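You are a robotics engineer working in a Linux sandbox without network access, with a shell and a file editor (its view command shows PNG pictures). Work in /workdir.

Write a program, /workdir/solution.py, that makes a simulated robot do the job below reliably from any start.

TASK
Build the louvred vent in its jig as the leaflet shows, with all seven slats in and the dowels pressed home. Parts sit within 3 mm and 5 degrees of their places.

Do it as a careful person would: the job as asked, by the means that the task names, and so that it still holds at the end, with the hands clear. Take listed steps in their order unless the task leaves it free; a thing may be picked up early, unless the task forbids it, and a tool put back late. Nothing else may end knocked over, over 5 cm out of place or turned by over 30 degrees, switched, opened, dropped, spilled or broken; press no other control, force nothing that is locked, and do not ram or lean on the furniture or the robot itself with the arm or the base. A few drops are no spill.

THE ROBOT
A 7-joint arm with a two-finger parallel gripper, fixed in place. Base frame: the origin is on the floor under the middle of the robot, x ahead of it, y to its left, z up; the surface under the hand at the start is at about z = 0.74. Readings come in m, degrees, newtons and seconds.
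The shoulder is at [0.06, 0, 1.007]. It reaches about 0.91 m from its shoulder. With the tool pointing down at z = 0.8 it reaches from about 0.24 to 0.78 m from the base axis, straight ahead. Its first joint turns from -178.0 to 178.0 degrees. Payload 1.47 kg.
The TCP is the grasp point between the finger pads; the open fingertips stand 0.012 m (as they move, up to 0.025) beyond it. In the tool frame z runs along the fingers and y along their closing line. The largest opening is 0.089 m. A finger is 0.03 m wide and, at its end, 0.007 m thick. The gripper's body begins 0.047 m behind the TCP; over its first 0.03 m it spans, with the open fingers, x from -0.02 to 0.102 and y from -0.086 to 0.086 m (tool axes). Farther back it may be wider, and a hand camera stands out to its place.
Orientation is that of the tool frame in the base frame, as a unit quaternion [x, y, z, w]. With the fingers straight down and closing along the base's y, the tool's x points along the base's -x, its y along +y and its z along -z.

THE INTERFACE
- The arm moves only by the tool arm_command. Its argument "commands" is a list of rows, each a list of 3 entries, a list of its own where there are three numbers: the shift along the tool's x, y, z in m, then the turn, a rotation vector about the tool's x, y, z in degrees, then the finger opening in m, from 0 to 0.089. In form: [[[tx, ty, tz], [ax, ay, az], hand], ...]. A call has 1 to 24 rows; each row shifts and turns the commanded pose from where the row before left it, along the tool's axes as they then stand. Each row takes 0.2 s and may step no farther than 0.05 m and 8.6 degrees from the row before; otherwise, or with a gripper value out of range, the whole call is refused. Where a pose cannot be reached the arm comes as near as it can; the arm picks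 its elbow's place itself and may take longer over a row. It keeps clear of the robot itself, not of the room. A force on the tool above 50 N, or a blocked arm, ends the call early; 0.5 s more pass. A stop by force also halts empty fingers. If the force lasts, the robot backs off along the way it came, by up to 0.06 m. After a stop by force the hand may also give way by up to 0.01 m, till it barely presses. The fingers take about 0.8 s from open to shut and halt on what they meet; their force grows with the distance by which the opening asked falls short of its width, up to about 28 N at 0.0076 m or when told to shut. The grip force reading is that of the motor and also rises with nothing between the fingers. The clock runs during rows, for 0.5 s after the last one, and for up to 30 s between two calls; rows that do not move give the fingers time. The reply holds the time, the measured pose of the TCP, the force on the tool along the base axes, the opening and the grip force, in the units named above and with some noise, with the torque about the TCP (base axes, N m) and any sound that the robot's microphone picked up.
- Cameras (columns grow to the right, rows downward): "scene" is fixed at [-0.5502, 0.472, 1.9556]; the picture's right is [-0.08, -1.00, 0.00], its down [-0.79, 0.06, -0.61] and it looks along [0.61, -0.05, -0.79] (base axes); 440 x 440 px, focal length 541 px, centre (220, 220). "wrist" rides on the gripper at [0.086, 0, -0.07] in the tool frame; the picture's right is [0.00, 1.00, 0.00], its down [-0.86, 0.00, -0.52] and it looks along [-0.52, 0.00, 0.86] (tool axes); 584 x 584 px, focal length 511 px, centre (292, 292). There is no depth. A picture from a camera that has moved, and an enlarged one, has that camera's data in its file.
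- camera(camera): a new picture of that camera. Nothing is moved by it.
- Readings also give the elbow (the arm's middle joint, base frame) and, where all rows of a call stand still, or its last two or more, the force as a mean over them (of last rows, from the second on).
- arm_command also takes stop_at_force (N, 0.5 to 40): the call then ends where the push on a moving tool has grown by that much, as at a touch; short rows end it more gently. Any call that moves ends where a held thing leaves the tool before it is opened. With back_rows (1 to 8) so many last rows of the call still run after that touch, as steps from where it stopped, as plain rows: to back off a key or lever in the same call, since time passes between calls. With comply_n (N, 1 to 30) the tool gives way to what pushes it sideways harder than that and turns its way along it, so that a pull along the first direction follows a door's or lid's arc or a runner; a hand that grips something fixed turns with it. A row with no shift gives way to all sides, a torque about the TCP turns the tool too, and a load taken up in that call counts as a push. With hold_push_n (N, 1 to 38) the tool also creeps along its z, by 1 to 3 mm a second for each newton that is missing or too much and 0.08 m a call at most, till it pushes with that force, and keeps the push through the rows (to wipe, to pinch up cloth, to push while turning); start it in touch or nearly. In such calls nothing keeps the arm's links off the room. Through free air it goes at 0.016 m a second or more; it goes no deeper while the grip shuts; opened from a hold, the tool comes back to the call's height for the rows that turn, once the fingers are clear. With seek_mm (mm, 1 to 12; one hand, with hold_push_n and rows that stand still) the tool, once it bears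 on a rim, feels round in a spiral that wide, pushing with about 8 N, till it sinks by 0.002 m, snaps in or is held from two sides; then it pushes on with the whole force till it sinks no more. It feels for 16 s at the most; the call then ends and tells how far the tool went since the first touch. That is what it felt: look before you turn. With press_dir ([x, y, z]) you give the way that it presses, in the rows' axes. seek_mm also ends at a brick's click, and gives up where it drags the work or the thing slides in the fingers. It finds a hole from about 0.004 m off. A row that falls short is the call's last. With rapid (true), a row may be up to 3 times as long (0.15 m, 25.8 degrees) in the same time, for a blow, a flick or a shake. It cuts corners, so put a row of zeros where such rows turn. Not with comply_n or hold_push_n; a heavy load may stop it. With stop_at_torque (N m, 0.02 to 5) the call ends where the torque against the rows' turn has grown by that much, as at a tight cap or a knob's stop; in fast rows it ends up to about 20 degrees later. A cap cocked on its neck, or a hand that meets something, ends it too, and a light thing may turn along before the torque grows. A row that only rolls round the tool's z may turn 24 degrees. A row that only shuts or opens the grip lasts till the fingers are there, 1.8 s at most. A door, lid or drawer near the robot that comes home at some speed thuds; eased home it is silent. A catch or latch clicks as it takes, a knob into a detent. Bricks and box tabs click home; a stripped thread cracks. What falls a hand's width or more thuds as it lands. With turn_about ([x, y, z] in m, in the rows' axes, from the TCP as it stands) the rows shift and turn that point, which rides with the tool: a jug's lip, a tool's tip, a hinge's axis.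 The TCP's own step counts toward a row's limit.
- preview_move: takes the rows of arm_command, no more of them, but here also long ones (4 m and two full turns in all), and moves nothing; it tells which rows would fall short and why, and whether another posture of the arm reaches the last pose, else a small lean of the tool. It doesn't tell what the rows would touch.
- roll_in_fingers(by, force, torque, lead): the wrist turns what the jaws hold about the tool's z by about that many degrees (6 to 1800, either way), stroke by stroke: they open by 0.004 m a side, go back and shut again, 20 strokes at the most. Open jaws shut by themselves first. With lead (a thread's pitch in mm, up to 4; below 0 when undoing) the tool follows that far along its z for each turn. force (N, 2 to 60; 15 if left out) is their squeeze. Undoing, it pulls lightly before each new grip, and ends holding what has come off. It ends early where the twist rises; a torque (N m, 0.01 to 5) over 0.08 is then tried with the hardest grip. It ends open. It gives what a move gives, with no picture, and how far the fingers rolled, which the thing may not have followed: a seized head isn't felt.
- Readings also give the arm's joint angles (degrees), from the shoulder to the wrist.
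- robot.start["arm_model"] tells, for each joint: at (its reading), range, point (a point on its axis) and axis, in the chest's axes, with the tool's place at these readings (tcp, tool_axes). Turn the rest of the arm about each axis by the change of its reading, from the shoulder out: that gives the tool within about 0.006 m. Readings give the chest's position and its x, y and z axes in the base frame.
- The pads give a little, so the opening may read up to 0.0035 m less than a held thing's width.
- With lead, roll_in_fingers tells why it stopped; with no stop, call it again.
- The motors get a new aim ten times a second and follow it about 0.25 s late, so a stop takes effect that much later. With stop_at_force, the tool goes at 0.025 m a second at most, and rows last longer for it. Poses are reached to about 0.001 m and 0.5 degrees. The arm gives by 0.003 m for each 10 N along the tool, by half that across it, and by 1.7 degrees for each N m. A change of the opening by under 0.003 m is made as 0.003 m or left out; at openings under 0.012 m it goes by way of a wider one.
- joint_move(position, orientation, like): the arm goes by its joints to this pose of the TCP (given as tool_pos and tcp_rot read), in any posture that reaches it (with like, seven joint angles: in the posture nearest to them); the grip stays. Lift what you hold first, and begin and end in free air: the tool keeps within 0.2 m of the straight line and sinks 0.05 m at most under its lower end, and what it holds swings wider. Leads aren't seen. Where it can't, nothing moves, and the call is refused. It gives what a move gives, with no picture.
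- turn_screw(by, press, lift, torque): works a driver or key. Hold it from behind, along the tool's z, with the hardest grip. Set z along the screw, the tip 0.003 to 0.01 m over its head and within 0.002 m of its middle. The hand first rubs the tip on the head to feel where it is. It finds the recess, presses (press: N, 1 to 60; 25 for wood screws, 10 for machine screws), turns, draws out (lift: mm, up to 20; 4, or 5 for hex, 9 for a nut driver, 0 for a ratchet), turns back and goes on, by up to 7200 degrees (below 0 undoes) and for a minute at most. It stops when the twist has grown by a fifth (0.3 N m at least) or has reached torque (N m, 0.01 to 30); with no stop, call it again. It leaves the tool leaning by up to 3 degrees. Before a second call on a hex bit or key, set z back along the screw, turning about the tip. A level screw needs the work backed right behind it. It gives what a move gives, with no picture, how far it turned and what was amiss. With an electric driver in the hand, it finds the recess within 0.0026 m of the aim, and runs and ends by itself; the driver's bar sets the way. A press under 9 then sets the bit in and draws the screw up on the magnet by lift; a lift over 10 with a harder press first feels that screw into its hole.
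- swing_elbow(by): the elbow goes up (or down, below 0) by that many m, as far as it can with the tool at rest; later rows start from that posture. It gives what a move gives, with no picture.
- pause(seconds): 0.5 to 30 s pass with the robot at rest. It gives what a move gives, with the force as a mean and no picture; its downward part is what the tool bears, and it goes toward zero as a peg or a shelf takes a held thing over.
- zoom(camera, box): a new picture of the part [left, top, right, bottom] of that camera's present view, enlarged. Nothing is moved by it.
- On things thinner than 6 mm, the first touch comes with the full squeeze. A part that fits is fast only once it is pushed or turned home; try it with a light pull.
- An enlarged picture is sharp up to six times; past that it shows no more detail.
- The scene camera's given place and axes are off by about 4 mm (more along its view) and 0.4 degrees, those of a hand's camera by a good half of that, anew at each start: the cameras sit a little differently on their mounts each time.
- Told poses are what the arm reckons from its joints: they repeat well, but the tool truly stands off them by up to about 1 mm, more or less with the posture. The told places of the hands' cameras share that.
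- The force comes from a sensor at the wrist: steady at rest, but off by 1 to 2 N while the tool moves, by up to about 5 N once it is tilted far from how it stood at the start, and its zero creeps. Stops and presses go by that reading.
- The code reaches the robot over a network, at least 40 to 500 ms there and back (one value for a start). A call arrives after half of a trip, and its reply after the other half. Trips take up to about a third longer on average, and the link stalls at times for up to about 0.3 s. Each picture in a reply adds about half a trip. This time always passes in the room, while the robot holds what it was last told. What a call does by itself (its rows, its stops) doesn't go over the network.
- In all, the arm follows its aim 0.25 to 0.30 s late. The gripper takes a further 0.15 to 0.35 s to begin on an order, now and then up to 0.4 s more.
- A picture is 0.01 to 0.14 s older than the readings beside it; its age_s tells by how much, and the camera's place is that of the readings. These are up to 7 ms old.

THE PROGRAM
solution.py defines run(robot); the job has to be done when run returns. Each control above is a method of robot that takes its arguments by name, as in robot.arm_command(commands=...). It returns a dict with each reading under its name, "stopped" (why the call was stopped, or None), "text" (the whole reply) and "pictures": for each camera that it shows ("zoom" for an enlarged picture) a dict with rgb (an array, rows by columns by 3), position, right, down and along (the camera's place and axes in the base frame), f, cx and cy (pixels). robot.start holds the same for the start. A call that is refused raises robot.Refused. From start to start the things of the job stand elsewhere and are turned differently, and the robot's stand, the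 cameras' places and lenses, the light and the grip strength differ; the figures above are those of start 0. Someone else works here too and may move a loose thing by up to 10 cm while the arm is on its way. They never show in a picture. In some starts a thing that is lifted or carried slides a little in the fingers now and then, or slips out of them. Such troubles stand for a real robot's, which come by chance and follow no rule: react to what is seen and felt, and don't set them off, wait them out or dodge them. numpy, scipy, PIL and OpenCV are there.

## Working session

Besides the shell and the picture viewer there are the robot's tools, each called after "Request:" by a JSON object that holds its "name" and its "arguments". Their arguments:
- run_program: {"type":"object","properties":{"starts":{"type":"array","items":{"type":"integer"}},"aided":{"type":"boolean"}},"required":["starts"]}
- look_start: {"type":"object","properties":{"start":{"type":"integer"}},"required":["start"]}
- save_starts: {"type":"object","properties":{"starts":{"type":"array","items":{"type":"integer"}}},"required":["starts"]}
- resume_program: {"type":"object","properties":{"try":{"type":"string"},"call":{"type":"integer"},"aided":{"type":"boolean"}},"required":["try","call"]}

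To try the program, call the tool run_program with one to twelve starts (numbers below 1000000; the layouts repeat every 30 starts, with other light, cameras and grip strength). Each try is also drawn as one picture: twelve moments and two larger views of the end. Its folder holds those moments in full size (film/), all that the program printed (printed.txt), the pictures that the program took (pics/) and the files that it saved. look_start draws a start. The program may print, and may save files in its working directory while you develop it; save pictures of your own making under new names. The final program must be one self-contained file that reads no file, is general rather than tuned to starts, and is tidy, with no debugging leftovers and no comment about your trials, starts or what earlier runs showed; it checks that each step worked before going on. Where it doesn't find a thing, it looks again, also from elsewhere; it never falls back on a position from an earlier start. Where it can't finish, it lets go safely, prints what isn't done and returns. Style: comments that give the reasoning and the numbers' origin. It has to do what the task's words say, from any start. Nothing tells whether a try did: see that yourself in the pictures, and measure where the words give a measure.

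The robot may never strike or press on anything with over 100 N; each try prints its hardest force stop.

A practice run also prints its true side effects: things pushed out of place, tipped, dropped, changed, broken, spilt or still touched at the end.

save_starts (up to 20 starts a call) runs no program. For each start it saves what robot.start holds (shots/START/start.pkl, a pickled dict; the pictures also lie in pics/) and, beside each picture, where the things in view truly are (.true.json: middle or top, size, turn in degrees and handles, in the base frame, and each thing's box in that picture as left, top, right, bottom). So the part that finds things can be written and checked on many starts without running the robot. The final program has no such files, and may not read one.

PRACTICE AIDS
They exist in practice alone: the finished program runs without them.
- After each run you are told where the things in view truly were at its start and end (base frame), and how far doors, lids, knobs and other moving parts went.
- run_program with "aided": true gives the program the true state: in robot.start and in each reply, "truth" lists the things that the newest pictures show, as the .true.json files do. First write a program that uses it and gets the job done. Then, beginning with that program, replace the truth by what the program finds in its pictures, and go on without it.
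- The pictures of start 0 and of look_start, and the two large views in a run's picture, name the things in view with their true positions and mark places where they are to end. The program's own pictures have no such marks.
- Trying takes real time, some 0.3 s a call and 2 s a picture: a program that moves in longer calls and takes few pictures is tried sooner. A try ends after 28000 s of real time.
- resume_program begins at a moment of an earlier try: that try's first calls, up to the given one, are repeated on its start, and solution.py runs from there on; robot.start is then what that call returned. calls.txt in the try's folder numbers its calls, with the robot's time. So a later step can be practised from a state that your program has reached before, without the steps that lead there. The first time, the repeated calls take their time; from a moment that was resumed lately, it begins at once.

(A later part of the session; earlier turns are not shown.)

```bash
cd /workdir; cat src/d_parts.py src/f_plan.py
```

```text
# ---------------------------------------------------------------------------- the kit
# All sizes were measured in close pictures of the parts. A part's frame lies in its middle, with
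# x along its length, y across its thickness and z up as it is built in.

PLATE = 0.012                                  # the jig's plate above the bench
JAMB_Y = 0.082                                 # a jamb's middle; the jig leaves it 1 mm each way
SOCKET_X = 0.131                               # the dovetail sockets
MOUTHS = -0.114 + 0.031 * np.arange(7)         # where the grooves break through a jamb's top
HOLE_X, HOLE_Y, HOLE_DEPTH = 0.105, 0.0036, 0.017
SLOTS = 0.031 * np.arange(-3, 4)               # the slat block's slots
SLOT_FLOOR = 0.008                             # how high a slat stands in its slot
HALF_TURNS = [np.eye(4), turn('z', 180), turn('x', 180), turn('y', 180)]


def chamfered(half, by):
    return np.vstack([CORNERS * (np.array(half) - by * (1 - np.eye(3)[axis])) for axis in range(3)])


def mirrored(edges, axis):
    return edges * (1 - 2 * np.eye(3)[axis])


def all_corners(edges):
    edges = np.vstack([edges, mirrored(edges, 0)])
    return np.vstack([edges, mirrored(edges, 1)])


def jamb_top(side):
    """The top of the left jamb (side 1, its grooves face -y) or of its mirror image."""
    notches = [(x, 0.00545, 0.00545) for x in MOUTHS] + [(x, 0.0059, 0.0078) for x in (-SOCKET_X, SOCKET_X)]
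    outline = [(0.15, -0.012), (0.15, 0.012), (-0.15, 0.012), (-0.15, -0.012)]
    for x, mouth, back in sorted(notches):
        outline += [(x - mouth, -0.012), (x - back, -0.005), (x + back, -0.005), (x + mouth, -0.012)]
    edges = np.vstack([face_edges(outline, 0.023)] + [hole_edges(x, HOLE_Y, 0.023, 0.0052) for x in (-HOLE_X, HOLE_X)])
    return edges if side > 0 else mirrored(edges, 1)


def rail_top():
    """The tails and their shoulders are tapered by 1.5 mm, so the top face is that much smaller."""
    end = np.array([(0.0681, -0.009), (0.0681, -0.0034), (0.0751, -0.0057), (0.0751, 0.0057), (0.0681, 0.0034),
                    (0.0681, 0.009)])
    return face_edges(np.vstack([end, -end]), 0.023, 0.002)


def sides(corners):
    """A body's outline without that of its top face."""
    edges = hull_edges(corners)
    return edges[edges[:, 3, 2] < 0.99]


def dowel_corners():
    angles = np.linspace(0, 2 * np.pi, 16, endpoint=False)
    return np.array([(end * x, radius * np.cos(a), radius * np.sin(a)) for a in angles for end in (-1, 1)
                     for x, radius in ((0.016, 0.0033), (0.0142, 0.005))])


class Kind:
    def __init__(self, name, count, half, edges, red, rests=(np.eye(4),), twins=HALF_TURNS):
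        self.name, self.count, self.half, self.edges, self.red = name, count, np.array(half), edges, red
        self.tint = RED if red else PALE
        self.rests = rests    # the ways it can lie on the bench
        self.twins = twins    # the turns after which it is the same again
        self.points = box_outline([(np.eye(4), self.half)], 0.006)


JAMB_HALF, RAIL_HALF, SLAT_HALF = (0.15, 0.012, 0.023), (0.0766, 0.009, 0.023), (0.0765, 0.0035, 0.025)
STRIP_HALF = (0.15, 0.017, 0.007)
JAMBS = {side: Kind(name, 1, JAMB_HALF, np.vstack([jamb_top(side), sides(CORNERS * JAMB_HALF)]), True, twins=[np.eye(4)])
         for side, name in ((1, 'left jamb'), (-1, 'right jamb'))}
RAIL = Kind('end rail', 2, RAIL_HALF, np.vstack([rail_top(), sides(np.vstack([
    CORNERS * half for half in ((0.0681, 0.009, 0.023), (0.0696, 0.009, 0.019), (0.0751, 0.0057, 0.023),
                                (0.0766, 0.0072, 0.019))]))]), True)
STRIP = Kind('cover strip', 2, STRIP_HALF, np.vstack(
    [face_edges(rectangle((-0.15, 0.15), (-0.017, 0.017)), 0.007), sides(CORNERS * STRIP_HALF)]
    + [hole_edges(x, 0, 0.007, 0.0054) for x in (-HOLE_X, HOLE_X)]), True)
SLAT = Kind('slat', 7, SLAT_HALF, hull_edges(chamfered(SLAT_HALF, 1.3 * MM), 0.002), False)
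SLAT_TOP = SLAT.edges[SLAT.edges[:, 0, 2] > 0.018]   # what shows of it between its neighbours
DOWEL = Kind('dowel', 4, (0.016, 0.005, 0.005), hull_edges(dowel_corners(), 0.001), False)
SLAT_BLOCK = Kind('slat block', 1, (0.045, 0.108, 0.012), hull_edges(CORNERS * (0.045, 0.108, 0.012)), False)
DOWEL_BLOCK = Kind('dowel block', 1, (0.075, 0.02, 0.01), hull_edges(CORNERS * (0.075, 0.02, 0.01)), False)
KINDS = [*JAMBS.values(), RAIL, SLAT, DOWEL, STRIP, SLAT_BLOCK, DOWEL_BLOCK]

# The jig: side blocks, and end stops with a filler between the jambs. Its screw heads lie flush
# with the blocks and look the same from all sides, so they serve to measure the camera's mounting.
JIG_BOXES = ([box((-0.165, 0.165), (-0.110, 0.110), (-PLATE, 0))]
             + [box((a * 0.080, a * 0.140), (b * 0.095, b * 0.113), (0, 0.0135)) for a in (-1, 1) for b in (-1, 1)]
             + [box((a * 0.151, a * 0.167), (-0.099, 0.099), (0, 0.0135)) for a in (-1, 1)]
             + [box((a * 0.140, a * 0.151), (-0.069, 0.069), (0, 0.0135)) for a in (-1, 1)])
END_STOP = np.array([(0.140, -0.069), (0.151, -0.069), (0.151, -0.099), (0.167, -0.099), (0.167, 0.099),
                     (0.151, 0.099), (0.151, 0.069), (0.140, 0.069)])
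JIG_RIMS = np.vstack([face_edges(END_STOP, 0), face_edges(-END_STOP, 0),
                      all_corners(face_edges(rectangle((0.080, 0.140), (0.095, 0.113)), 0))])
JIG_RIM_Z = 0.012
JIG_SCREWS = all_corners(np.vstack([hole_edges(x, y, 0.0135, 0.0034) for x, y in ((0.159, 0.082), (0.110, 0.104))]))

# The leaflet is an A3 sheet on an easel; its frame lies in the middle of its foot, x to the back.
SHEET = turn('y', -60)
LEAFLET_EDGES = moved(SHEET, face_edges(rectangle((0, 0.3), (-0.21, 0.21)), 0))
LEAFLET_BOXES = (placed(SHEET, [box((0, 0.305), (-0.212, 0.212), (-0.01, 0.002))])
                 + [box((0.15, 0.2), (-0.212, 0.212), (-0.004, 0.265)), box((0, 0.2), (-0.212, 0.212), (-0.004, 0.004))])


# ---------------------------------------------------------------------------- planning

PAD = 0.016          # half the width of a pad
SPARE = 0.010        # the fingers come in this much wider than a part
LET_GO = 0.006       # and open by this much to let go of it
ROOM = 0.0015        # the least gap between the hand and anything else


class Room:
    """What the hand has to keep clear of: boxes, and the bench under them."""

    def __init__(self, boxes, level):
        self.boxes, self.level = boxes, level
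        self.points = box_outline(boxes, 0.006)

    def gap(self, T, hand):
        corners = apply(inv(T), self.points)
        corners = corners[((corners > hand.points.min(0) - 0.02) & (corners < hand.points.max(0) + 0.02)).all(1)]
        return min(gap(apply(T, hand.points), self.boxes), gap(corners, hand.boxes) if len(corners) else 1)

    def clear(self, T, hand):
        """The gap, counting the bench as far less of a danger, since its height is known best."""
        return min(self.gap(T, hand), 0.05 if hand.lowest(T) > self.level else -1)


class Grip:
    """A way to hold a thing, with the pads' lowest corner `depth` under its top.

    The hand is turned by `yaw` against the thing; at 0 the fingers close along its y and the camera is
    on its +x side. The pads lie `offset` from its middle toward the camera's side. `lean` tips the fingers
    that way, which lifts the camera. `cost` ranks the grips of one kind.
    """

    def __init__(self, half, cost, offset, lean, depth, yaw):
        self.cost, self.width = cost, 2 * half[0 if yaw % 180 else 1]
        self.loose = max(self.width + LET_GO, 0.0125)   # narrower openings go by way of a wider one
        a = np.radians(lean)
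        tips = shift(offset + PAD * np.cos(a) * np.clip(lean / 45, -1, 1), 0, half[2] - depth + PAD * abs(np.sin(a)))
        self.tool = turn('z', yaw) @ tips @ DOWN @ turn('y', lean) @ shift(z=-tip(self.width))
        self.pivot = apply(turn('z', yaw), (offset, 0, half[2] - depth / 2))


def grips(half, choices, yaws=(0, 180)):
    """choices are (cost, offset, lean, depth) in mm and degrees."""
    return [Grip(half, cost, offset * MM, lean, depth * MM, yaw) for cost, offset, lean, depth in choices for yaw in yaws]


def carrying(half, offsets, depths):
    """Grips that only have to carry a thing; the best is upright, deep and over the middle."""
    return grips(half, [(abs(offset) / max(offsets) + abs(lean) / 30 + i / 2, offset, lean, depth)
                        for offset in sorted({*offsets, *(-offset for offset in offsets)})
                        for i, depth in enumerate(depths) for lean in (0, 15, -15, 30, -30, 45, 60)])


# A dowel close by the jig, or far off and lying crosswise, can only be taken by its ends.
CARRYING_GRIPS = {
    **{kind: carrying(kind.half, (0, 30, 60, 90), (28, 18)) for kind in JAMBS.values()},
    RAIL: carrying(RAIL.half, (0, 20, 40, 58), (28, 14)),
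    SLAT: carrying(SLAT.half, (0, 25, 50), (18,)),
    DOWEL: carrying(DOWEL.half, (0, 9), (9.2,)) + grips(DOWEL.half, [(1.2, offset, 0, 9.2) for offset in (21, -21)]) + grips(
        DOWEL.half, [(0.8, 0, 0, 9.2), (1.1, 11, 0, 9.2), (1.1, -11, 0, 9.2), (1.4, 2, 20, 9.2), (1.4, -2, -20, 9.2),
                     (1.8, 0, 33, 9.2), (2.3, 0, 45, 9.2), (2.8, 2, 60, 9.2)], yaws=(90, 270)),
    STRIP: carrying(STRIP.half, (0, 40, 80), (11.5,)),
}

# A strip too far off for any grip is raked in: the open fingers lean over it and come down behind it.
RAKES = grips(STRIP.half, [(lean / 30, 41, lean, 10.5) for lean in (25, 35, 45, 55)], yaws=(90, 270))

# Grips for building in. The camera sees about 80 mm ahead of the pads, so rails, slats and strips
# are held such that an end or a hole is in view. A lying dowel is taken by one end with the hand
# leaning 60 degrees, which leaves it leaning 30 degrees the other way once the dowel stands up.
FITTING_GRIPS = {
    **{kind: CARRYING_GRIPS[kind] for kind in JAMBS.values()},
    RAIL: grips(RAIL.half, [(cost + i / 2, offset, lean, depth) for i, depth in enumerate((28, 20)) for cost, offset, lean
                            in ((0, 0, 15), (0.4, 15, 0), (0.6, 0, 30), (1.2, 35, -12), (1.5, -10, 45))]),
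    SLAT: grips(SLAT.half, [(lean / 50, max(0, 12 - lean), lean, 13 + lean / 10) for lean in (0, 15, 30, 40, 50, 60)]),
    DOWEL: grips(DOWEL.half, [(abs(lean - 60) / 10, -7, lean, 9.2) for lean in (60, 55, 63)]),
    STRIP: grips(STRIP.half, [(abs(offset) / 50 + lean / 50, offset, lean, 11.5) for offset, lean in
                              ((40, 0), (65, 0), (90, 0), (22, 15), (45, 15), (8, 30), (35, 30))]),
}


class Seat:
    """Where a part belongs. It goes in along the frame's -z and first meets its guides `travel` before home.

    `lies` are its possible poses in that frame. The hand takes it in at least to `least` before
    home, and at most to `most`, with a push of no more than `push`.
    """

    def __init__(self, name, kind, frame, lies, travel, least=0.0, most=0.0, push=14):
        self.name, self.kind, self.frame, self.lies = name, kind, frame, lies
        self.travel, self.least, self.most, self.push = travel, least, most, push

    def backed(self, T, by):
        return shift(*self.frame[:3, 2] * by) @ T

    def error(self, T):
        """How far a part at T is from home: along the way in, across it, and in degrees."""
        offset = apply(inv(self.frame), T[:3, 3])
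        if self.kind is DOWEL:
            angle = np.degrees(np.arccos(min(1, abs(T[:3, 0] @ self.frame[:3, 2]))))
        else:
            angle = min(apart(self.frame @ self.lies[0] @ twin, T)[1] for twin in self.kind.twins)
        return offset[2], np.linalg.norm(offset[:2]), angle


class Planner:
    def __init__(self, kinematics):
        self.kinematics = kinematics

    def posture(self, T, room):
        """Joint angles for T with the forearm clear of the room, or None."""
        q = self.kinematics.solve(T)
        if q is None or gap(self.kinematics.link_points(q), room.boxes) < 0.05:
            return None
        return q

    def stand(self, T, room, hand):
        """The cost of having the hand at T, coming from above, and the posture there."""
        q = self.posture(T, room)
        if q is None or self.kinematics.solve_from(raised(T, 0.07), q) is None:
            return np.inf, None
        least = min(room.clear(raised(T, by), hand) for by in (0, 0.01, 0.025))
        if least < ROOM:
            return np.inf, None
        return self.kinematics.strain(q) + max(0, 0.006 - least) / 0.004, q

    def release(self, seat, T, room, grip):
        """How far before home the hand has to let go, T being its pose with the part at home."""
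        for short in np.arange(seat.most, seat.least + 1e-6, 1.5 * MM):
            if room.clear(seat.backed(T, short), bare_hand(grip.loose)) >= ROOM:
                return short
        return None

    def takes(self, thing, choices, room):
        """(cost, grip, posture) for each grip that the hand can take on the thing, by the grips' rank."""
        for grip in sorted(choices, key=lambda grip: grip.cost):
            cost, q = self.stand(thing.pose @ grip.tool, room, bare_hand(grip.width + SPARE))
            if q is not None:
                yield grip.cost + cost, grip, q

    def transfer(self, takes, seat, room):
        """The best (cost, grip, lie) to bring a thing to the seat, or None."""
        best, best_cost = None, np.inf
        for take_cost, grip, start in takes:
            if grip.cost >= best_cost:
                break
            for lie in seat.lies:
                T = seat.frame @ lie @ grip.tool
                q = self.posture(seat.backed(T, seat.least), room) if take_cost < best_cost else None
                if q is None:
                    continue
                cost = take_cost + self.kinematics.strain(q) + abs(q[6] - start[6]) / 400
                if cost >= best_cost or self.kinematics.solve_from(raised(seat.backed(T, seat.travel), 0.04), q) is None:
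                    continue
                short = self.release(seat, T, room, grip)
                if short is not None and cost + (short - seat.most) / 0.006 < best_cost:
                    best_cost = cost + (short - seat.most) / 0.006
                    best = best_cost, grip, lie
        return best

    def leg(self, start, joints, goal, room, hand, height):
        """Up, and across in an even sweep of the joints, at the lowest clear level `height` or more above the bench.

        Returns the poses, which end over the goal, and the posture there; or None.
        """
        kinematics = self.kinematics
        for level in room.level + height + np.array([0, 0.015, 0.03, 0.05, 0.08, 0.12, 0.17, 0.22]):
            A, B = (raised(T, max(0, level - hand.lowest(T))) for T in (start, goal))
            qa, qb = joints if A[2, 3] == start[2, 3] else kinematics.solve_from(A, joints), kinematics.solve(B)
            if qa is None or qb is None:
                continue
            count = int(max(np.abs(qb - qa).max() / 6.5, apart(A, B)[0] / 0.035, apart(A, B)[1] / 7.5)) + 1
            postures = np.linspace(qa, qb, count + 1)[1:-1]
            sweep = [kinematics.forward(q)[0] for q in postures]
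            sweep = [raised(T, max(0, level - hand.lowest(T))) for T in sweep]
            if count == 1 or (all(room.gap(T, hand) > 0.012 for T in [A, *sweep, B])
                              and all(gap(kinematics.link_points(q), room.boxes) > 0.045 for q in postures)):
                # The arm lags its aim and would cut the corner without a still row there.
                return [A, A] * int(A[2, 3] > start[2, 3]) + sweep + [B], qb
        return None

    def drawn_in(self, T):
        out = (T[:3, 3] - self.kinematics.shoulder) * [1, 1, 0]
        return shift(*out * min(0, 0.42 / np.linalg.norm(out) - 1)) @ T

    def route(self, start, joints, goal, room, hand, height):
        """Poses from start to goal, and the posture there. A far end may need the hand drawn in to pass the leaflet."""
        for vias in ([], [start], [goal], [start, goal]):
            poses, q = [start], joints
            for T in [self.drawn_in(via) for via in vias] + [goal]:
                leg = self.leg(poses[-1], q, T, room, hand, height)
                if leg is None:
                    break
                poses, q = poses + leg[0], leg[1]
            else:
                return poses[1:] + [poses[-1], goal] * int(poses[-1][2, 3] > goal[2, 3]), q
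        raise Trouble('no clear way was found')
```

```bash
cd /workdir; cat src/g_build.py
```

```text
# ---------------------------------------------------------------------------- the job

TOLD_LEVEL = 0.74
AREA = ((-0.30, 0.45), (-0.68, 0.68))   # the part of the bench, in the jig's frame, that the arm can work on


def view(target, bearing, tilt, distance):
    """The tool's pose for a picture of the target; the camera looks `tilt` from straight down toward `bearing`."""
    return (shift(*target) @ turn('z', bearing) @ DOWN @ turn('y', tilt) @ turn('z', 90) @ shift(z=-distance)
            @ inv(WRIST_CAMERA))


class Builder:
    def __init__(self, robot):
        self.robot, self.arm, self.camera = robot, Arm(robot), Camera()
        self.kinematics = self.arm.kinematics
        self.planner = Planner(self.kinematics)
        self.level = TOLD_LEVEL
        self.jig = self.leaflet = None
        self.loose, self.built = [], {}
        self.floor = None                          # corners of the part of the bench that is known to bear things
        self.held = self.hold = self.grip = None   # the thing in the hand, its pose in the tool frame, its grip

    # ------------------------------------------------------------------ what is where

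    @property
    def bench(self):
        return self.jig @ shift(z=-PLATE)

    def fixtures(self):
        boxes = boxes_of(self.built.values())
        if self.jig is not None:
            boxes += placed(self.jig, JIG_BOXES)
        if self.leaflet is not None:
            boxes += placed(self.leaflet, LEAFLET_BOXES)
        return boxes

    def room(self, but=None):
        """All that is known to stand about. What lies beyond the surveyed area is not known, so it counts as wall."""
        boxes = placed(pose(pos=self.kinematics.shoulder), [box((-0.06, 0.06), (-0.06, 0.06), (-0.27, -0.1))])
        if self.jig is not None:
            (_, back), (right, left) = AREA
            boxes += placed(self.bench, [box((back, back + 0.2), (right, left), (0, 0.8))]
                            + [box((-0.2, back), (y, 1.3 * y), (0, 0.8)) for y in (right, left)])
        return Room(boxes + self.fixtures() + boxes_of(thing for thing in self.loose if thing is not but), self.level)

    def hand(self):
        return Hand(self.grip.width, [(self.hold, self.held.kind.half)]) if self.held else Hand(self.arm.opening)

    def station(self, x):
        """The frame midway between the jambs, x along them."""
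        left, right = (apply(self.built[JAMBS[side].name].pose, (x, 0, 0)) for side in (1, -1))
        return flat(*(left + right) / 2, heading(left - right) - 90)

    def seat(self, kind, place):
        both_ways = [np.eye(4), turn('z', 180)]
        if kind in JAMBS.values():
            return Seat(kind.name, kind, self.jig @ shift(0, place * JAMB_Y, kind.half[2]), [np.eye(4)], 0.0135)
        if kind is RAIL:
            return Seat('near rail' if place < 0 else 'far rail', kind, self.station(place * SOCKET_X) @ turn('z', 90),
                        both_ways, 0.046)
        if kind is SLAT:
            # The grooves fall away from the robot at 45 degrees and hold a slat's middle 21 mm under their mouths.
            frame = self.station(MOUTHS[place] + 0.021) @ shift(z=0.002) @ turn('y', -45) @ turn('z', 90)
            return Seat(f'slat {place + 1}', kind, frame, both_ways, 0.0585, least=0.041, most=0.029, push=10)
        side, end = place
        name = 'left' if side > 0 else 'right'
        top = self.built[JAMBS[side].name].pose @ shift(0, side * HOLE_Y, JAMB_HALF[2])
        if kind is STRIP:
            return Seat(name + ' strip', kind, top @ shift(z=kind.half[2]), both_ways, 0.014)
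        frame = top @ shift(end * HOLE_X, 0, kind.half[0] - HOLE_DEPTH)
        lies = [turn('z', a) @ turn('y', b) for a in range(0, 360, 30) for b in (90, -90)]
        return Seat(f"{'near' if end < 0 else 'far'} {name} dowel", kind, frame, lies, HOLE_DEPTH,
                    least=0.012, most=0.006, push=8)

    # ------------------------------------------------------------------ moving and looking

    def travel(self, goal, height=0.07):
        """The tallest loose things, the slats in their block, stand 0.058 m high; go over them wherever they may be."""
        poses, q = self.planner.route(self.arm.aim, self.arm.joints, goal, self.room(self.held), self.hand(), height)
        self.arm.move(*poses, step=0.045, degrees=8.4, rest=1)
        q = self.arm.joints if self.held else self.kinematics.solve_from(goal, q)
        if q is not None:
            self.arm.take_posture(q)

    def snap(self):
        picture = Picture(self.robot.camera(camera='wrist')['pictures']['wrist'], self.camera)
        picture.cover(placed(picture.tool, finger_boxes(self.arm.reply['width'])), 1.5 * MM)
        return picture

    def look_from(self, views, height):
        """A picture from the first of these poses that the arm reaches with ease, or None."""
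        room, hand = self.room(), Hand(OPEN)
        for T in views:
            q = self.planner.posture(T, room)
            if q is not None and self.kinematics.strain(q) < 0.5 and room.gap(T, hand) > 0.03:
                self.arm.opening = OPEN
                self.travel(T, height)
                return self.snap()
        return None

    def look_down_on(self, targets):
        """Pictures from 0.45 m up, which keeps the hand above the leaflet."""
        if abs(wrap(self.kinematics.bearing(targets[-1]) - self.arm.joints[0])) < abs(
                wrap(self.kinematics.bearing(targets[0]) - self.arm.joints[0])):
            targets = targets[::-1]
        pictures = [self.look_from((view(target, self.kinematics.bearing(target), tilt, 0.45 / np.cos(np.radians(tilt)))
                                    for tilt in (0, 10, -10, 20, -20, 30, -31, 40)), 0.28) for target in targets]
        return [picture for picture in pictures if picture]

    def look_round_jig(self, sides):
        """Pictures that each hold the whole jig, from these bearings in its frame."""
        ahead = heading(self.jig[:3, 0])
        pictures = [self.look_from((view(self.jig[:3, 3], ahead + side + off, tilt, 0.33) for off in (0, 20, -20)
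                                    for tilt in ((-25, -15) if side else (5, -5, -15))), 0.14) for side in sides]
        return [picture for picture in pictures if picture]

    def survey(self, attempt=0):
        """Pictures of all the bench in reach; each further attempt looks from other places."""
        x, y = 0.04 * np.array([(0, 0), (1, 1), (-1, -1), (1, -1)][attempt % 4])
        return self.look_down_on([apply(self.bench, (x + across, y + along, 0)) for along, order in
                                  ((-0.42, 1), (-0.14, -1), (0.14, 1), (0.42, -1)) for across in (-0.05, 0.2)[::order]])

    def find_jig(self):
        """First in the fixed camera's picture, else in a sweep of the wrist camera."""
        shoulder = self.kinematics.shoulder
        self.jig = find_jig([Picture(self.robot.start['pictures']['scene'], Camera())], self.level, shoulder)
        for radius in (0.45, 0.55):
            if self.jig is None:
                arc = [apply(flat(*shoulder[:2], self.level, a), (radius, 0, 0)) for a in range(-75, 76, 25)]
                self.jig = find_jig(self.look_down_on(arc), self.level, shoulder)
        if self.jig is None:
            raise Trouble('the jig was not found')

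    def feel_plate(self):
        """Pictures can't well tell the plate's height from the camera's own, so touch the plate."""
        arm = self.arm
        arm.opening = 0
        home = flat(*self.jig[:3, 3], self.kinematics.bearing(self.jig[:3, 3])) @ DOWN @ shift(z=-tip(0))
        self.travel(raised(home, 0.03))
        if not arm.follow([raised(home, -0.02)], step=0.004, stop_at_force=3):
            raise Trouble('the jig\'s plate was not felt')
        self.jig = raised(self.jig, arm.measured[2, 3] - home[2, 3])
        self.level = self.jig[2, 3] - PLATE
        arm.move(raised(home, 0.04))

    def calibrate(self):
        """The jig's place and the wrist camera's mounting, from the screws seen from three sides."""
        pictures = []
        for sides in ((90, 0, -90), (-60, 30, 120)):
            pictures += self.look_round_jig(sides)
            self.camera.error = np.eye(4)
            (_, T), = Plan(pictures, self.jig @ shift(z=JIG_RIM_Z), (-0.25, 0.25), (-0.2, 0.2), 0.003).search(
                JIG_RIMS, np.arange(-4, 5), 1)
            T, _, _ = fit(JIG_RIMS, T, pictures, [0.004, 0.004, 0, 0, 0, 1],
                          camera_spread=[0.004, 0.004, 0.004, 0.3, 0.3, 0.3])
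            T = T @ shift(z=-JIG_RIM_Z)
            for _ in range(3):
                T, share, count = fit(JIG_SCREWS, T, pictures, [0.002, 0.002, 0, 0, 0, 0.5],
                                      camera_spread=[0.002, 0.002, 0.002, 0.3, 0.3, 0.3])
            if share > 0.7 and count > 200:
                self.jig = T
                return
        raise Trouble('the jig could not be measured')

    def take_stock(self, pictures=None):
        """Find all that is not built in yet, looking again from elsewhere while something is missing."""
        wanted = {kind: kind.count - sum(thing.kind is kind for thing in self.built.values()) for kind in KINDS}
        pictures = pictures or self.survey()
        for attempt in range(1, 3):
            leaflet = find_leaflet(pictures, self.bench, AREA)
            self.leaflet = self.leaflet if leaflet is None else leaflet
            self.loose = find_things(pictures, self.bench, AREA, wanted, self.fixtures())
            if self.leaflet is not None and len(self.loose) == sum(wanted.values()):
                return
            if attempt < 2:
                pictures = pictures + self.survey(attempt)

    def look_into_jig(self, side):
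        """A picture from the left (1) or the right; the jambs, which the jig leaves some play, are measured anew."""
        pictures = self.look_round_jig([90 * side]) or self.look_round_jig([0])
        if not pictures:
            raise Trouble('the jig cannot be looked into')
        for side, kind in JAMBS.items():
            if kind.name in self.built:
                jamb = self.built[kind.name]
                T, share, count = fit(jamb_top(side), jamb.pose, pictures, [0.0012, 0.0012, 0, 0, 0, 0.3], RED,
                                      boxes_of(thing for thing in self.built.values() if thing.kind in (DOWEL, STRIP)))
                if share > 0.4 and count > 100:
                    jamb.pose = T
        return pictures

    def see_seated(self, seat, pictures):
        """How far the seat's part shows from home along its way in, or None where it does not show there."""
        kind, home = seat.kind, seat.frame @ seat.lies[0]
        screens = placed(self.jig, JIG_BOXES) + boxes_of(thing for name, thing in self.built.items() if name != seat.name)
        # Only a slat's way in runs across the view; the depth of the other parts is felt.
        edges, spread = ((SLAT_TOP, [0.0003, 0.0003, 0.008, 0, 0.5, 0.1]) if kind is SLAT else
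                         (kind.edges, [0.001, 0.001, 0.001, 0, 0, 0.3]))
        T, share, count = fit(edges, home, pictures, spread, kind.tint, screens)
        return seat.error(T)[0] if share > 0.4 and count > 8 else None

    # ------------------------------------------------------------------ picking up

    def pick(self, thing, grip):
        """Look at the thing from just above, grip it and lift it."""
        arm, kind = self.arm, thing.kind
        arm.opening = OPEN
        self.travel(raised(thing.pose @ grip.tool, 0.065))
        picture = self.snap()
        screens = self.room(thing).boxes
        edges = SLAT_TOP if kind is SLAT else kind.edges
        spread = [0.002, 0.002, 0, 0, 0, min(5, np.degrees(0.0015 / kind.half[0]))]
        T, share, count = fit(edges, thing.pose, [picture], spread, kind.tint, screens)
        if share < 0.4 or count < 25 or wood_share(kind, T, [picture]) < 0.8:
            raise Trouble(f'the {kind.name} is not where it was')
        thing.pose = T
        at = thing.pose @ grip.tool
        arm.opening = grip.width + SPARE
        arm.move(raised(at, 0.055), rest=4)
        sunk = 0.0
        if kind is DOWEL:
            # The pads have to reach nearly down to the bench, so they feel for it.
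            touched = arm.follow([raised(at, 0.004)], step=0.005, stop_at_force=4) or arm.follow(
                [raised(at, -0.004)], step=0.001, stop_at_force=3)
            sunk = self.level - Hand(arm.opening).lowest(arm.measured)
            blocked = not touched or abs(sunk) > 2.5 * MM
            if not blocked:
                at = raised(at, -sunk)
                arm.move(at)
        else:
            blocked = arm.follow([at], step=0.005, stop_at_force=5)
        if blocked:
            arm.follow([raised(arm.aim, 0.05)])
            raise Trouble(f'the fingers met something beside the {kind.name}')
        tool = raised(arm.measured, sunk)
        width = arm.set_fingers(0)
        if not -4 * MM < width - grip.width < 1.5 * MM:
            arm.set_fingers(grip.width + SPARE)
            arm.follow([raised(arm.aim, 0.05)])
            raise Trouble(f'the fingers did not close on the {kind.name}')
        # The pads centre the part and square it; its place along them stays as it was seen.
        hold = inv(tool) @ thing.pose
        square = inv(grip.tool)[:3, :3]
        swivel = np.degrees(rotvec(pose(hold[:3, :3] @ square.T))[1])
        self.held, self.grip = thing, grip
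        self.hold = pose(turn('y', swivel)[:3, :3] @ square, hold[:3, 3] * [1, 0, 1])
        self.loose.remove(thing)
        arm.move(raised(at, 0.022), step=0.008)

    def see_hold(self, picture):
        """Measure how the part lies in the fingers: it can slide and swivel between the pads, and little else."""
        kind, pivot = self.held.kind, shift(*self.grip.pivot)
        edges, guess = moved(inv(pivot), kind.edges), picture.tool @ self.hold @ pivot
        # Of a dowel only the two ends show, and the lower one lies in the fingers' shade.
        tint, enough = (PALE + DARK, 6) if kind is DOWEL else (kind.tint, 20)
        for slide, swivel in ((0.001, 0.7), (0.004, 4)):
            T, share, count = fit(edges, guess, [picture], [slide, 0.0005, slide, 0.2, swivel, 0.2], tint)
            if share > 0.5 and count > enough:
                self.hold = inv(picture.tool) @ T @ inv(pivot)
                return
        raise Trouble(f'the {kind.name} is not seen in the fingers')

    # ------------------------------------------------------------------ building in

    def see_frame(self, picture):
        """Where the jambs show from this very posture, as a small move of the whole frame."""
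        if not all(kind.name in self.built for kind in JAMBS.values()):
            return np.eye(4)
        centre = picture.tool @ self.hold
        picture.cover([(centre, self.held.kind.half)], 1.5 * MM)
        centre = pose(pos=centre[:3, 3])
        edges = np.vstack([moved(inv(centre) @ self.built[kind.name].pose, jamb_top(side)) for side, kind in JAMBS.items()])
        screens = boxes_of(thing for thing in self.built.values() if thing.kind in (DOWEL, STRIP))
        T, share, count = fit(edges, centre, [picture], [0.001, 0.001, 0.0007, 0, 0, 0.15], RED, screens)
        return T @ inv(centre) if share > 0.35 and count > 15 else np.eye(4)

    def push(self, seat, home, depths, force):
        """Move the hand through these distances before home; after a touch push on while that gains way."""
        arm, left = self.arm, np.inf
        while True:
            stopped = arm.follow([seat.backed(home, by) for by in depths if by < left], step=0.003, stop_at_force=force)
            before, left = left, (arm.measured[:3, 3] - home[:3, 3]) @ seat.frame[:3, 2]
            if not stopped or before - left < MM or not depths[-1] + 2 * MM < left < seat.travel - 0.005:
                return left

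    def insert(self, seat, lie):
        """Take the held part into its seat; returns how far it still is from home."""
        arm, over = self.arm, seat.travel + 0.015
        for attempt in range(5):
            hover = seat.backed(seat.frame @ lie @ inv(self.hold), over)
            if seat.kind is STRIP:     # it would hide its dowels, so look from beside them
                hover = shift(*0.035 * np.sign(apply(inv(self.jig), seat.frame[:3, 3])[1]) * self.jig[:3, 1]) @ hover
            elif seat.kind is RAIL:    # its tail shows best over the dark plate
                hover = shift(*-0.025 * np.sign(hover[:3, 0] @ seat.frame[:3, 0]) * seat.frame[:3, 0]) @ hover
            if attempt:
                arm.move(seat.backed(arm.aim, over - left), hover, step=0.008, rest=1)
            else:
                self.travel(hover)
            picture = self.snap()
            self.see_hold(picture)
            drift = self.see_frame(picture)
            home = drift @ seat.frame @ lie @ inv(self.hold)
            short = self.planner.release(seat, home, self.room(), self.grip)
            if short is None:
                raise Trouble(f'the {seat.name} has slid too far in the fingers')
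            arm.move(*[seat.backed(home, over)] * 2, seat.backed(home, seat.travel + 0.004), step=0.012)
            left = self.push(seat, home, np.r_[np.arange(seat.travel + 0.002, seat.travel - 0.007, -0.0015),
                                               short - MM * (short == 0)], seat.push)
            # A part that catches at one end swivels between the pads under a push too light to feel.
            picture = self.snap()
            if seat.kind is not DOWEL:
                self.see_hold(picture)
            along, across, angle = seat.error(inv(drift) @ picture.tool @ self.hold)
            print('    seat error', round(along * 1e3, 1), round(across * 1e3, 1), round(angle, 1), 'left', round(left * 1e3, 1), 'short', short)
            if along < seat.least + 0.002 and angle < 2.5:
                return along
        raise Trouble(f'the {seat.name} does not go in')

    def let_go(self, way):
        """Open a little and draw the fingers back the way they came."""
        arm = self.arm
        self.held.pose = arm.measured @ self.hold
        arm.set_fingers(self.grip.loose)
        self.held = None
        arm.follow([shift(*way * 0.035) @ arm.aim], step=0.009)

    def press(self, seat, spot, start, force):
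        """Push a spot (in the seat's frame) home with the shut fingers; returns how far it stays short."""
        arm, hand = self.arm, Hand(0)
        room = self.room()
        point = apply(seat.frame, spot)
        options = []
        for a in range(0, 360, 90):
            T = flat(*point, heading(self.jig[:3, 0]) + a) @ DOWN @ shift(z=-tip(0))
            q = self.planner.posture(T, room)
            if q is not None and room.gap(raised(T, 0.002), hand) > 0:
                options.append((self.kinematics.strain(q) + abs(q[6] - arm.joints[6]) / 400, a, T))
        if not options:
            raise Trouble(f'the fingers cannot get at the {seat.name}')
        home = min(options, key=lambda option: option[:2])[2]
        arm.opening = 0
        self.travel(seat.backed(home, start + 0.008), 0.085)
        way, idle = seat.frame[:3, 2], np.array(arm.reply['ft_force'])
        arm.follow([seat.backed(home, -0.004)], step=0.002, stop_at_force=4)
        # The arm gives sideways under a push, by up to 0.4 of it, which would cock and wedge a dowel.
        # So push on in small steps and steer the side force out.
        for _ in range(30):
            felt = np.array(arm.reply['ft_force']) - idle
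            left = (arm.measured[:3, 3] - home[:3, 3]) @ way
            if felt @ way > force or left < -2.5 * MM or arm.follow(
                    [shift(*0.35 * MM * (felt - way * (felt @ way)) - 0.002 * way) @ arm.aim], rest=2):
                break
        arm.follow([seat.backed(home, max(left, 0) + by) for by in (0.003, 0.02)], step=0.008)
        return left

    def free_spots(self, thing):
        """Seats on the bare bench, the handiest first: at an easy reach, and near the jig."""
        kind, room = thing.kind, self.room(thing)
        spots = [flat(*apply(self.bench, (x, y, 0)) + [0, 0, kind.half[2]], heading(self.jig[:3, 0]) + a)
                 for x in np.arange(*AREA[0], 0.04) for y in np.arange(*AREA[1], 0.04) for a in range(0, 180, 30)]
        spots.sort(key=lambda T: 3 * abs(self.kinematics.radius(T[:3, 3]) - 0.42) + apart(T, self.jig)[0])
        for T in spots:
            points = apply(T, kind.points)
            if (points[:, :2] @ self.floor[:, :2].T + self.floor[:, 2]).max() < 0 and gap(points, room.boxes) > 0.025:
                yield Seat('bench', kind, T, [np.eye(4), turn('z', 180)], 0.004)

    def set_down(self, spot, lie):
        """Lower the held part till the bench bears it."""
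        home = spot.frame @ lie @ inv(self.hold)
        self.travel(raised(home, spot.travel + 0.02))
        if not self.arm.follow([raised(home, -0.012)], step=0.002, stop_at_force=3):
            raise Trouble(f'the bench was not felt under the {self.held.kind.name}')
        thing = self.held
        self.let_go(spot.frame[:3, 2])
        thing.pose = flat(*thing.pose[:2, 3], spot.frame[2, 3], heading(thing.pose[:3, 0]))
        self.loose.append(thing)

    def stage(self, things, seat):
        """Move one of these parts, none of which can be built in from where it lies, to a place from where it can."""
        planner, kind = self.planner, seat.kind
        for thing in things:
            room, options = self.room(thing), []
            takes = list(itertools.islice(planner.takes(thing, CARRYING_GRIPS[kind], room), 8))
            for spot in itertools.islice(self.free_spots(thing), 150 * bool(takes)):
                there = planner.transfer(takes, spot, room)
                onward = there and planner.transfer(planner.takes(Thing(kind, spot.frame), FITTING_GRIPS[kind], room), seat, room)
                if onward:
                    options.append((there[0] + onward[0], spot, *there[1:]))
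                if len(options) > 5:
                    break
            if options:
                _, spot, grip, lie = min(options, key=lambda option: option[0])
                self.pick(thing, grip)
                return self.set_down(spot, lie)
        if kind is not STRIP:
            raise Trouble(f'no grip takes a {kind.name} from where it lies')
        self.rake_in(things[0])

    def rake_in(self, strip):
        room, options = self.room(), []
        for rake, along in itertools.product(RAKES, (0, 0.04, -0.04, 0.08, -0.08)):
            T = strip.pose @ shift(along) @ rake.tool
            inward = -T[:3, 0] * [1, 1, 0] / np.linalg.norm(T[:2, 0])
            if inward @ (T[:3, 3] - self.kinematics.shoulder) < 0:
                cost, _ = self.planner.stand(T, room, bare_hand(OPEN))
                options.append((rake.cost + cost + abs(along) / 0.04, T, inward))
        cost, T, inward = min(options, key=lambda option: option[0])
        if cost == np.inf:
            raise Trouble('a cover strip is out of reach')
        arm = self.arm
        arm.opening = OPEN
        self.travel(raised(T, 0.05))
        if not arm.follow([T], step=0.005, stop_at_force=4):
            arm.follow([shift(*inward * 0.09) @ T], step=0.005, stop_at_force=6)
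        arm.follow([shift(*-inward * 0.006) @ arm.aim, raised(arm.aim, 0.06)], step=0.01)
        self.take_stock()

    def plan(self, seat):
        """The handiest loose part for the seat, its grip and how it is to lie there."""
        for _ in range(3):
            things = sorted((thing for thing in self.loose if thing.kind is seat.kind),
                            key=lambda thing: self.kinematics.radius(thing.pose[:3, 3]))
            if not things:
                raise Trouble(f'no {seat.kind.name} is to be found')
            for thing in things:
                room = self.room(thing)
                plan = self.planner.transfer(self.planner.takes(thing, FITTING_GRIPS[seat.kind], room), seat, room)
                if plan:
                    return thing, *plan[1:]
            self.stage(things, seat)
        raise Trouble(f'no grip takes a {seat.kind.name} to its place')

    def build_in(self, kind, place):
        seat = self.seat(kind, place)
        thing, grip, lie = self.plan(seat)
        self.pick(thing, grip)
        left = self.insert(seat, lie)
        self.let_go(seat.frame[:3, 2])
        if kind is DOWEL:
            left = self.press(seat, (0, 0, kind.half[0]), left, 31)
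        thing.pose = seat.frame @ lie
        self.built[seat.name] = thing
        across = apply(inv(self.jig), seat.frame[:3, 3])[1]
        side = np.sign(across) if abs(across) > 0.03 else -np.sign(self.arm.joints[6])
        seen = self.see_seated(self.seat(kind, place), self.look_into_jig(side))
        print('  seen', seen)
        if kind is SLAT and seen is not None and seen > 2 * MM:
            left = self.press(seat, (0, -0.0028, SLAT_HALF[2] - 0.0006), seen, 10)

    def recover(self):
        """After a trouble: put back what is still in the hand, and look at everything afresh."""
        arm = self.arm
        if self.held and arm.set_fingers(0) > self.grip.width - 4 * MM:
            self.set_down(Seat('bench', self.held.kind, self.held.pose, [np.eye(4)], 0.016), np.eye(4))
        self.held = None
        arm.follow([raised(arm.aim, 0.03)])
        self.take_stock()

    def prepare(self):
        self.find_jig()
        pictures = self.survey()
        self.leaflet = find_leaflet(pictures, self.bench, AREA)
        self.feel_plate()
        self.calibrate()
        self.take_stock(pictures)
        self.floor = self.find_floor()

    def find_floor(self):
        points = box_outline(placed(self.jig, JIG_BOXES) + boxes_of(self.loose), 1)
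        return ConvexHull(points[:, :2]).equations


STEPS = ([(JAMBS[side], side) for side in (1, -1)] + [(RAIL, end) for end in (-1, 1)] + [(SLAT, k) for k in range(7)]
         + [(DOWEL, (side, end)) for side in (1, -1) for end in (-1, 1)] + [(STRIP, (side, 0)) for side in (1, -1)])
```

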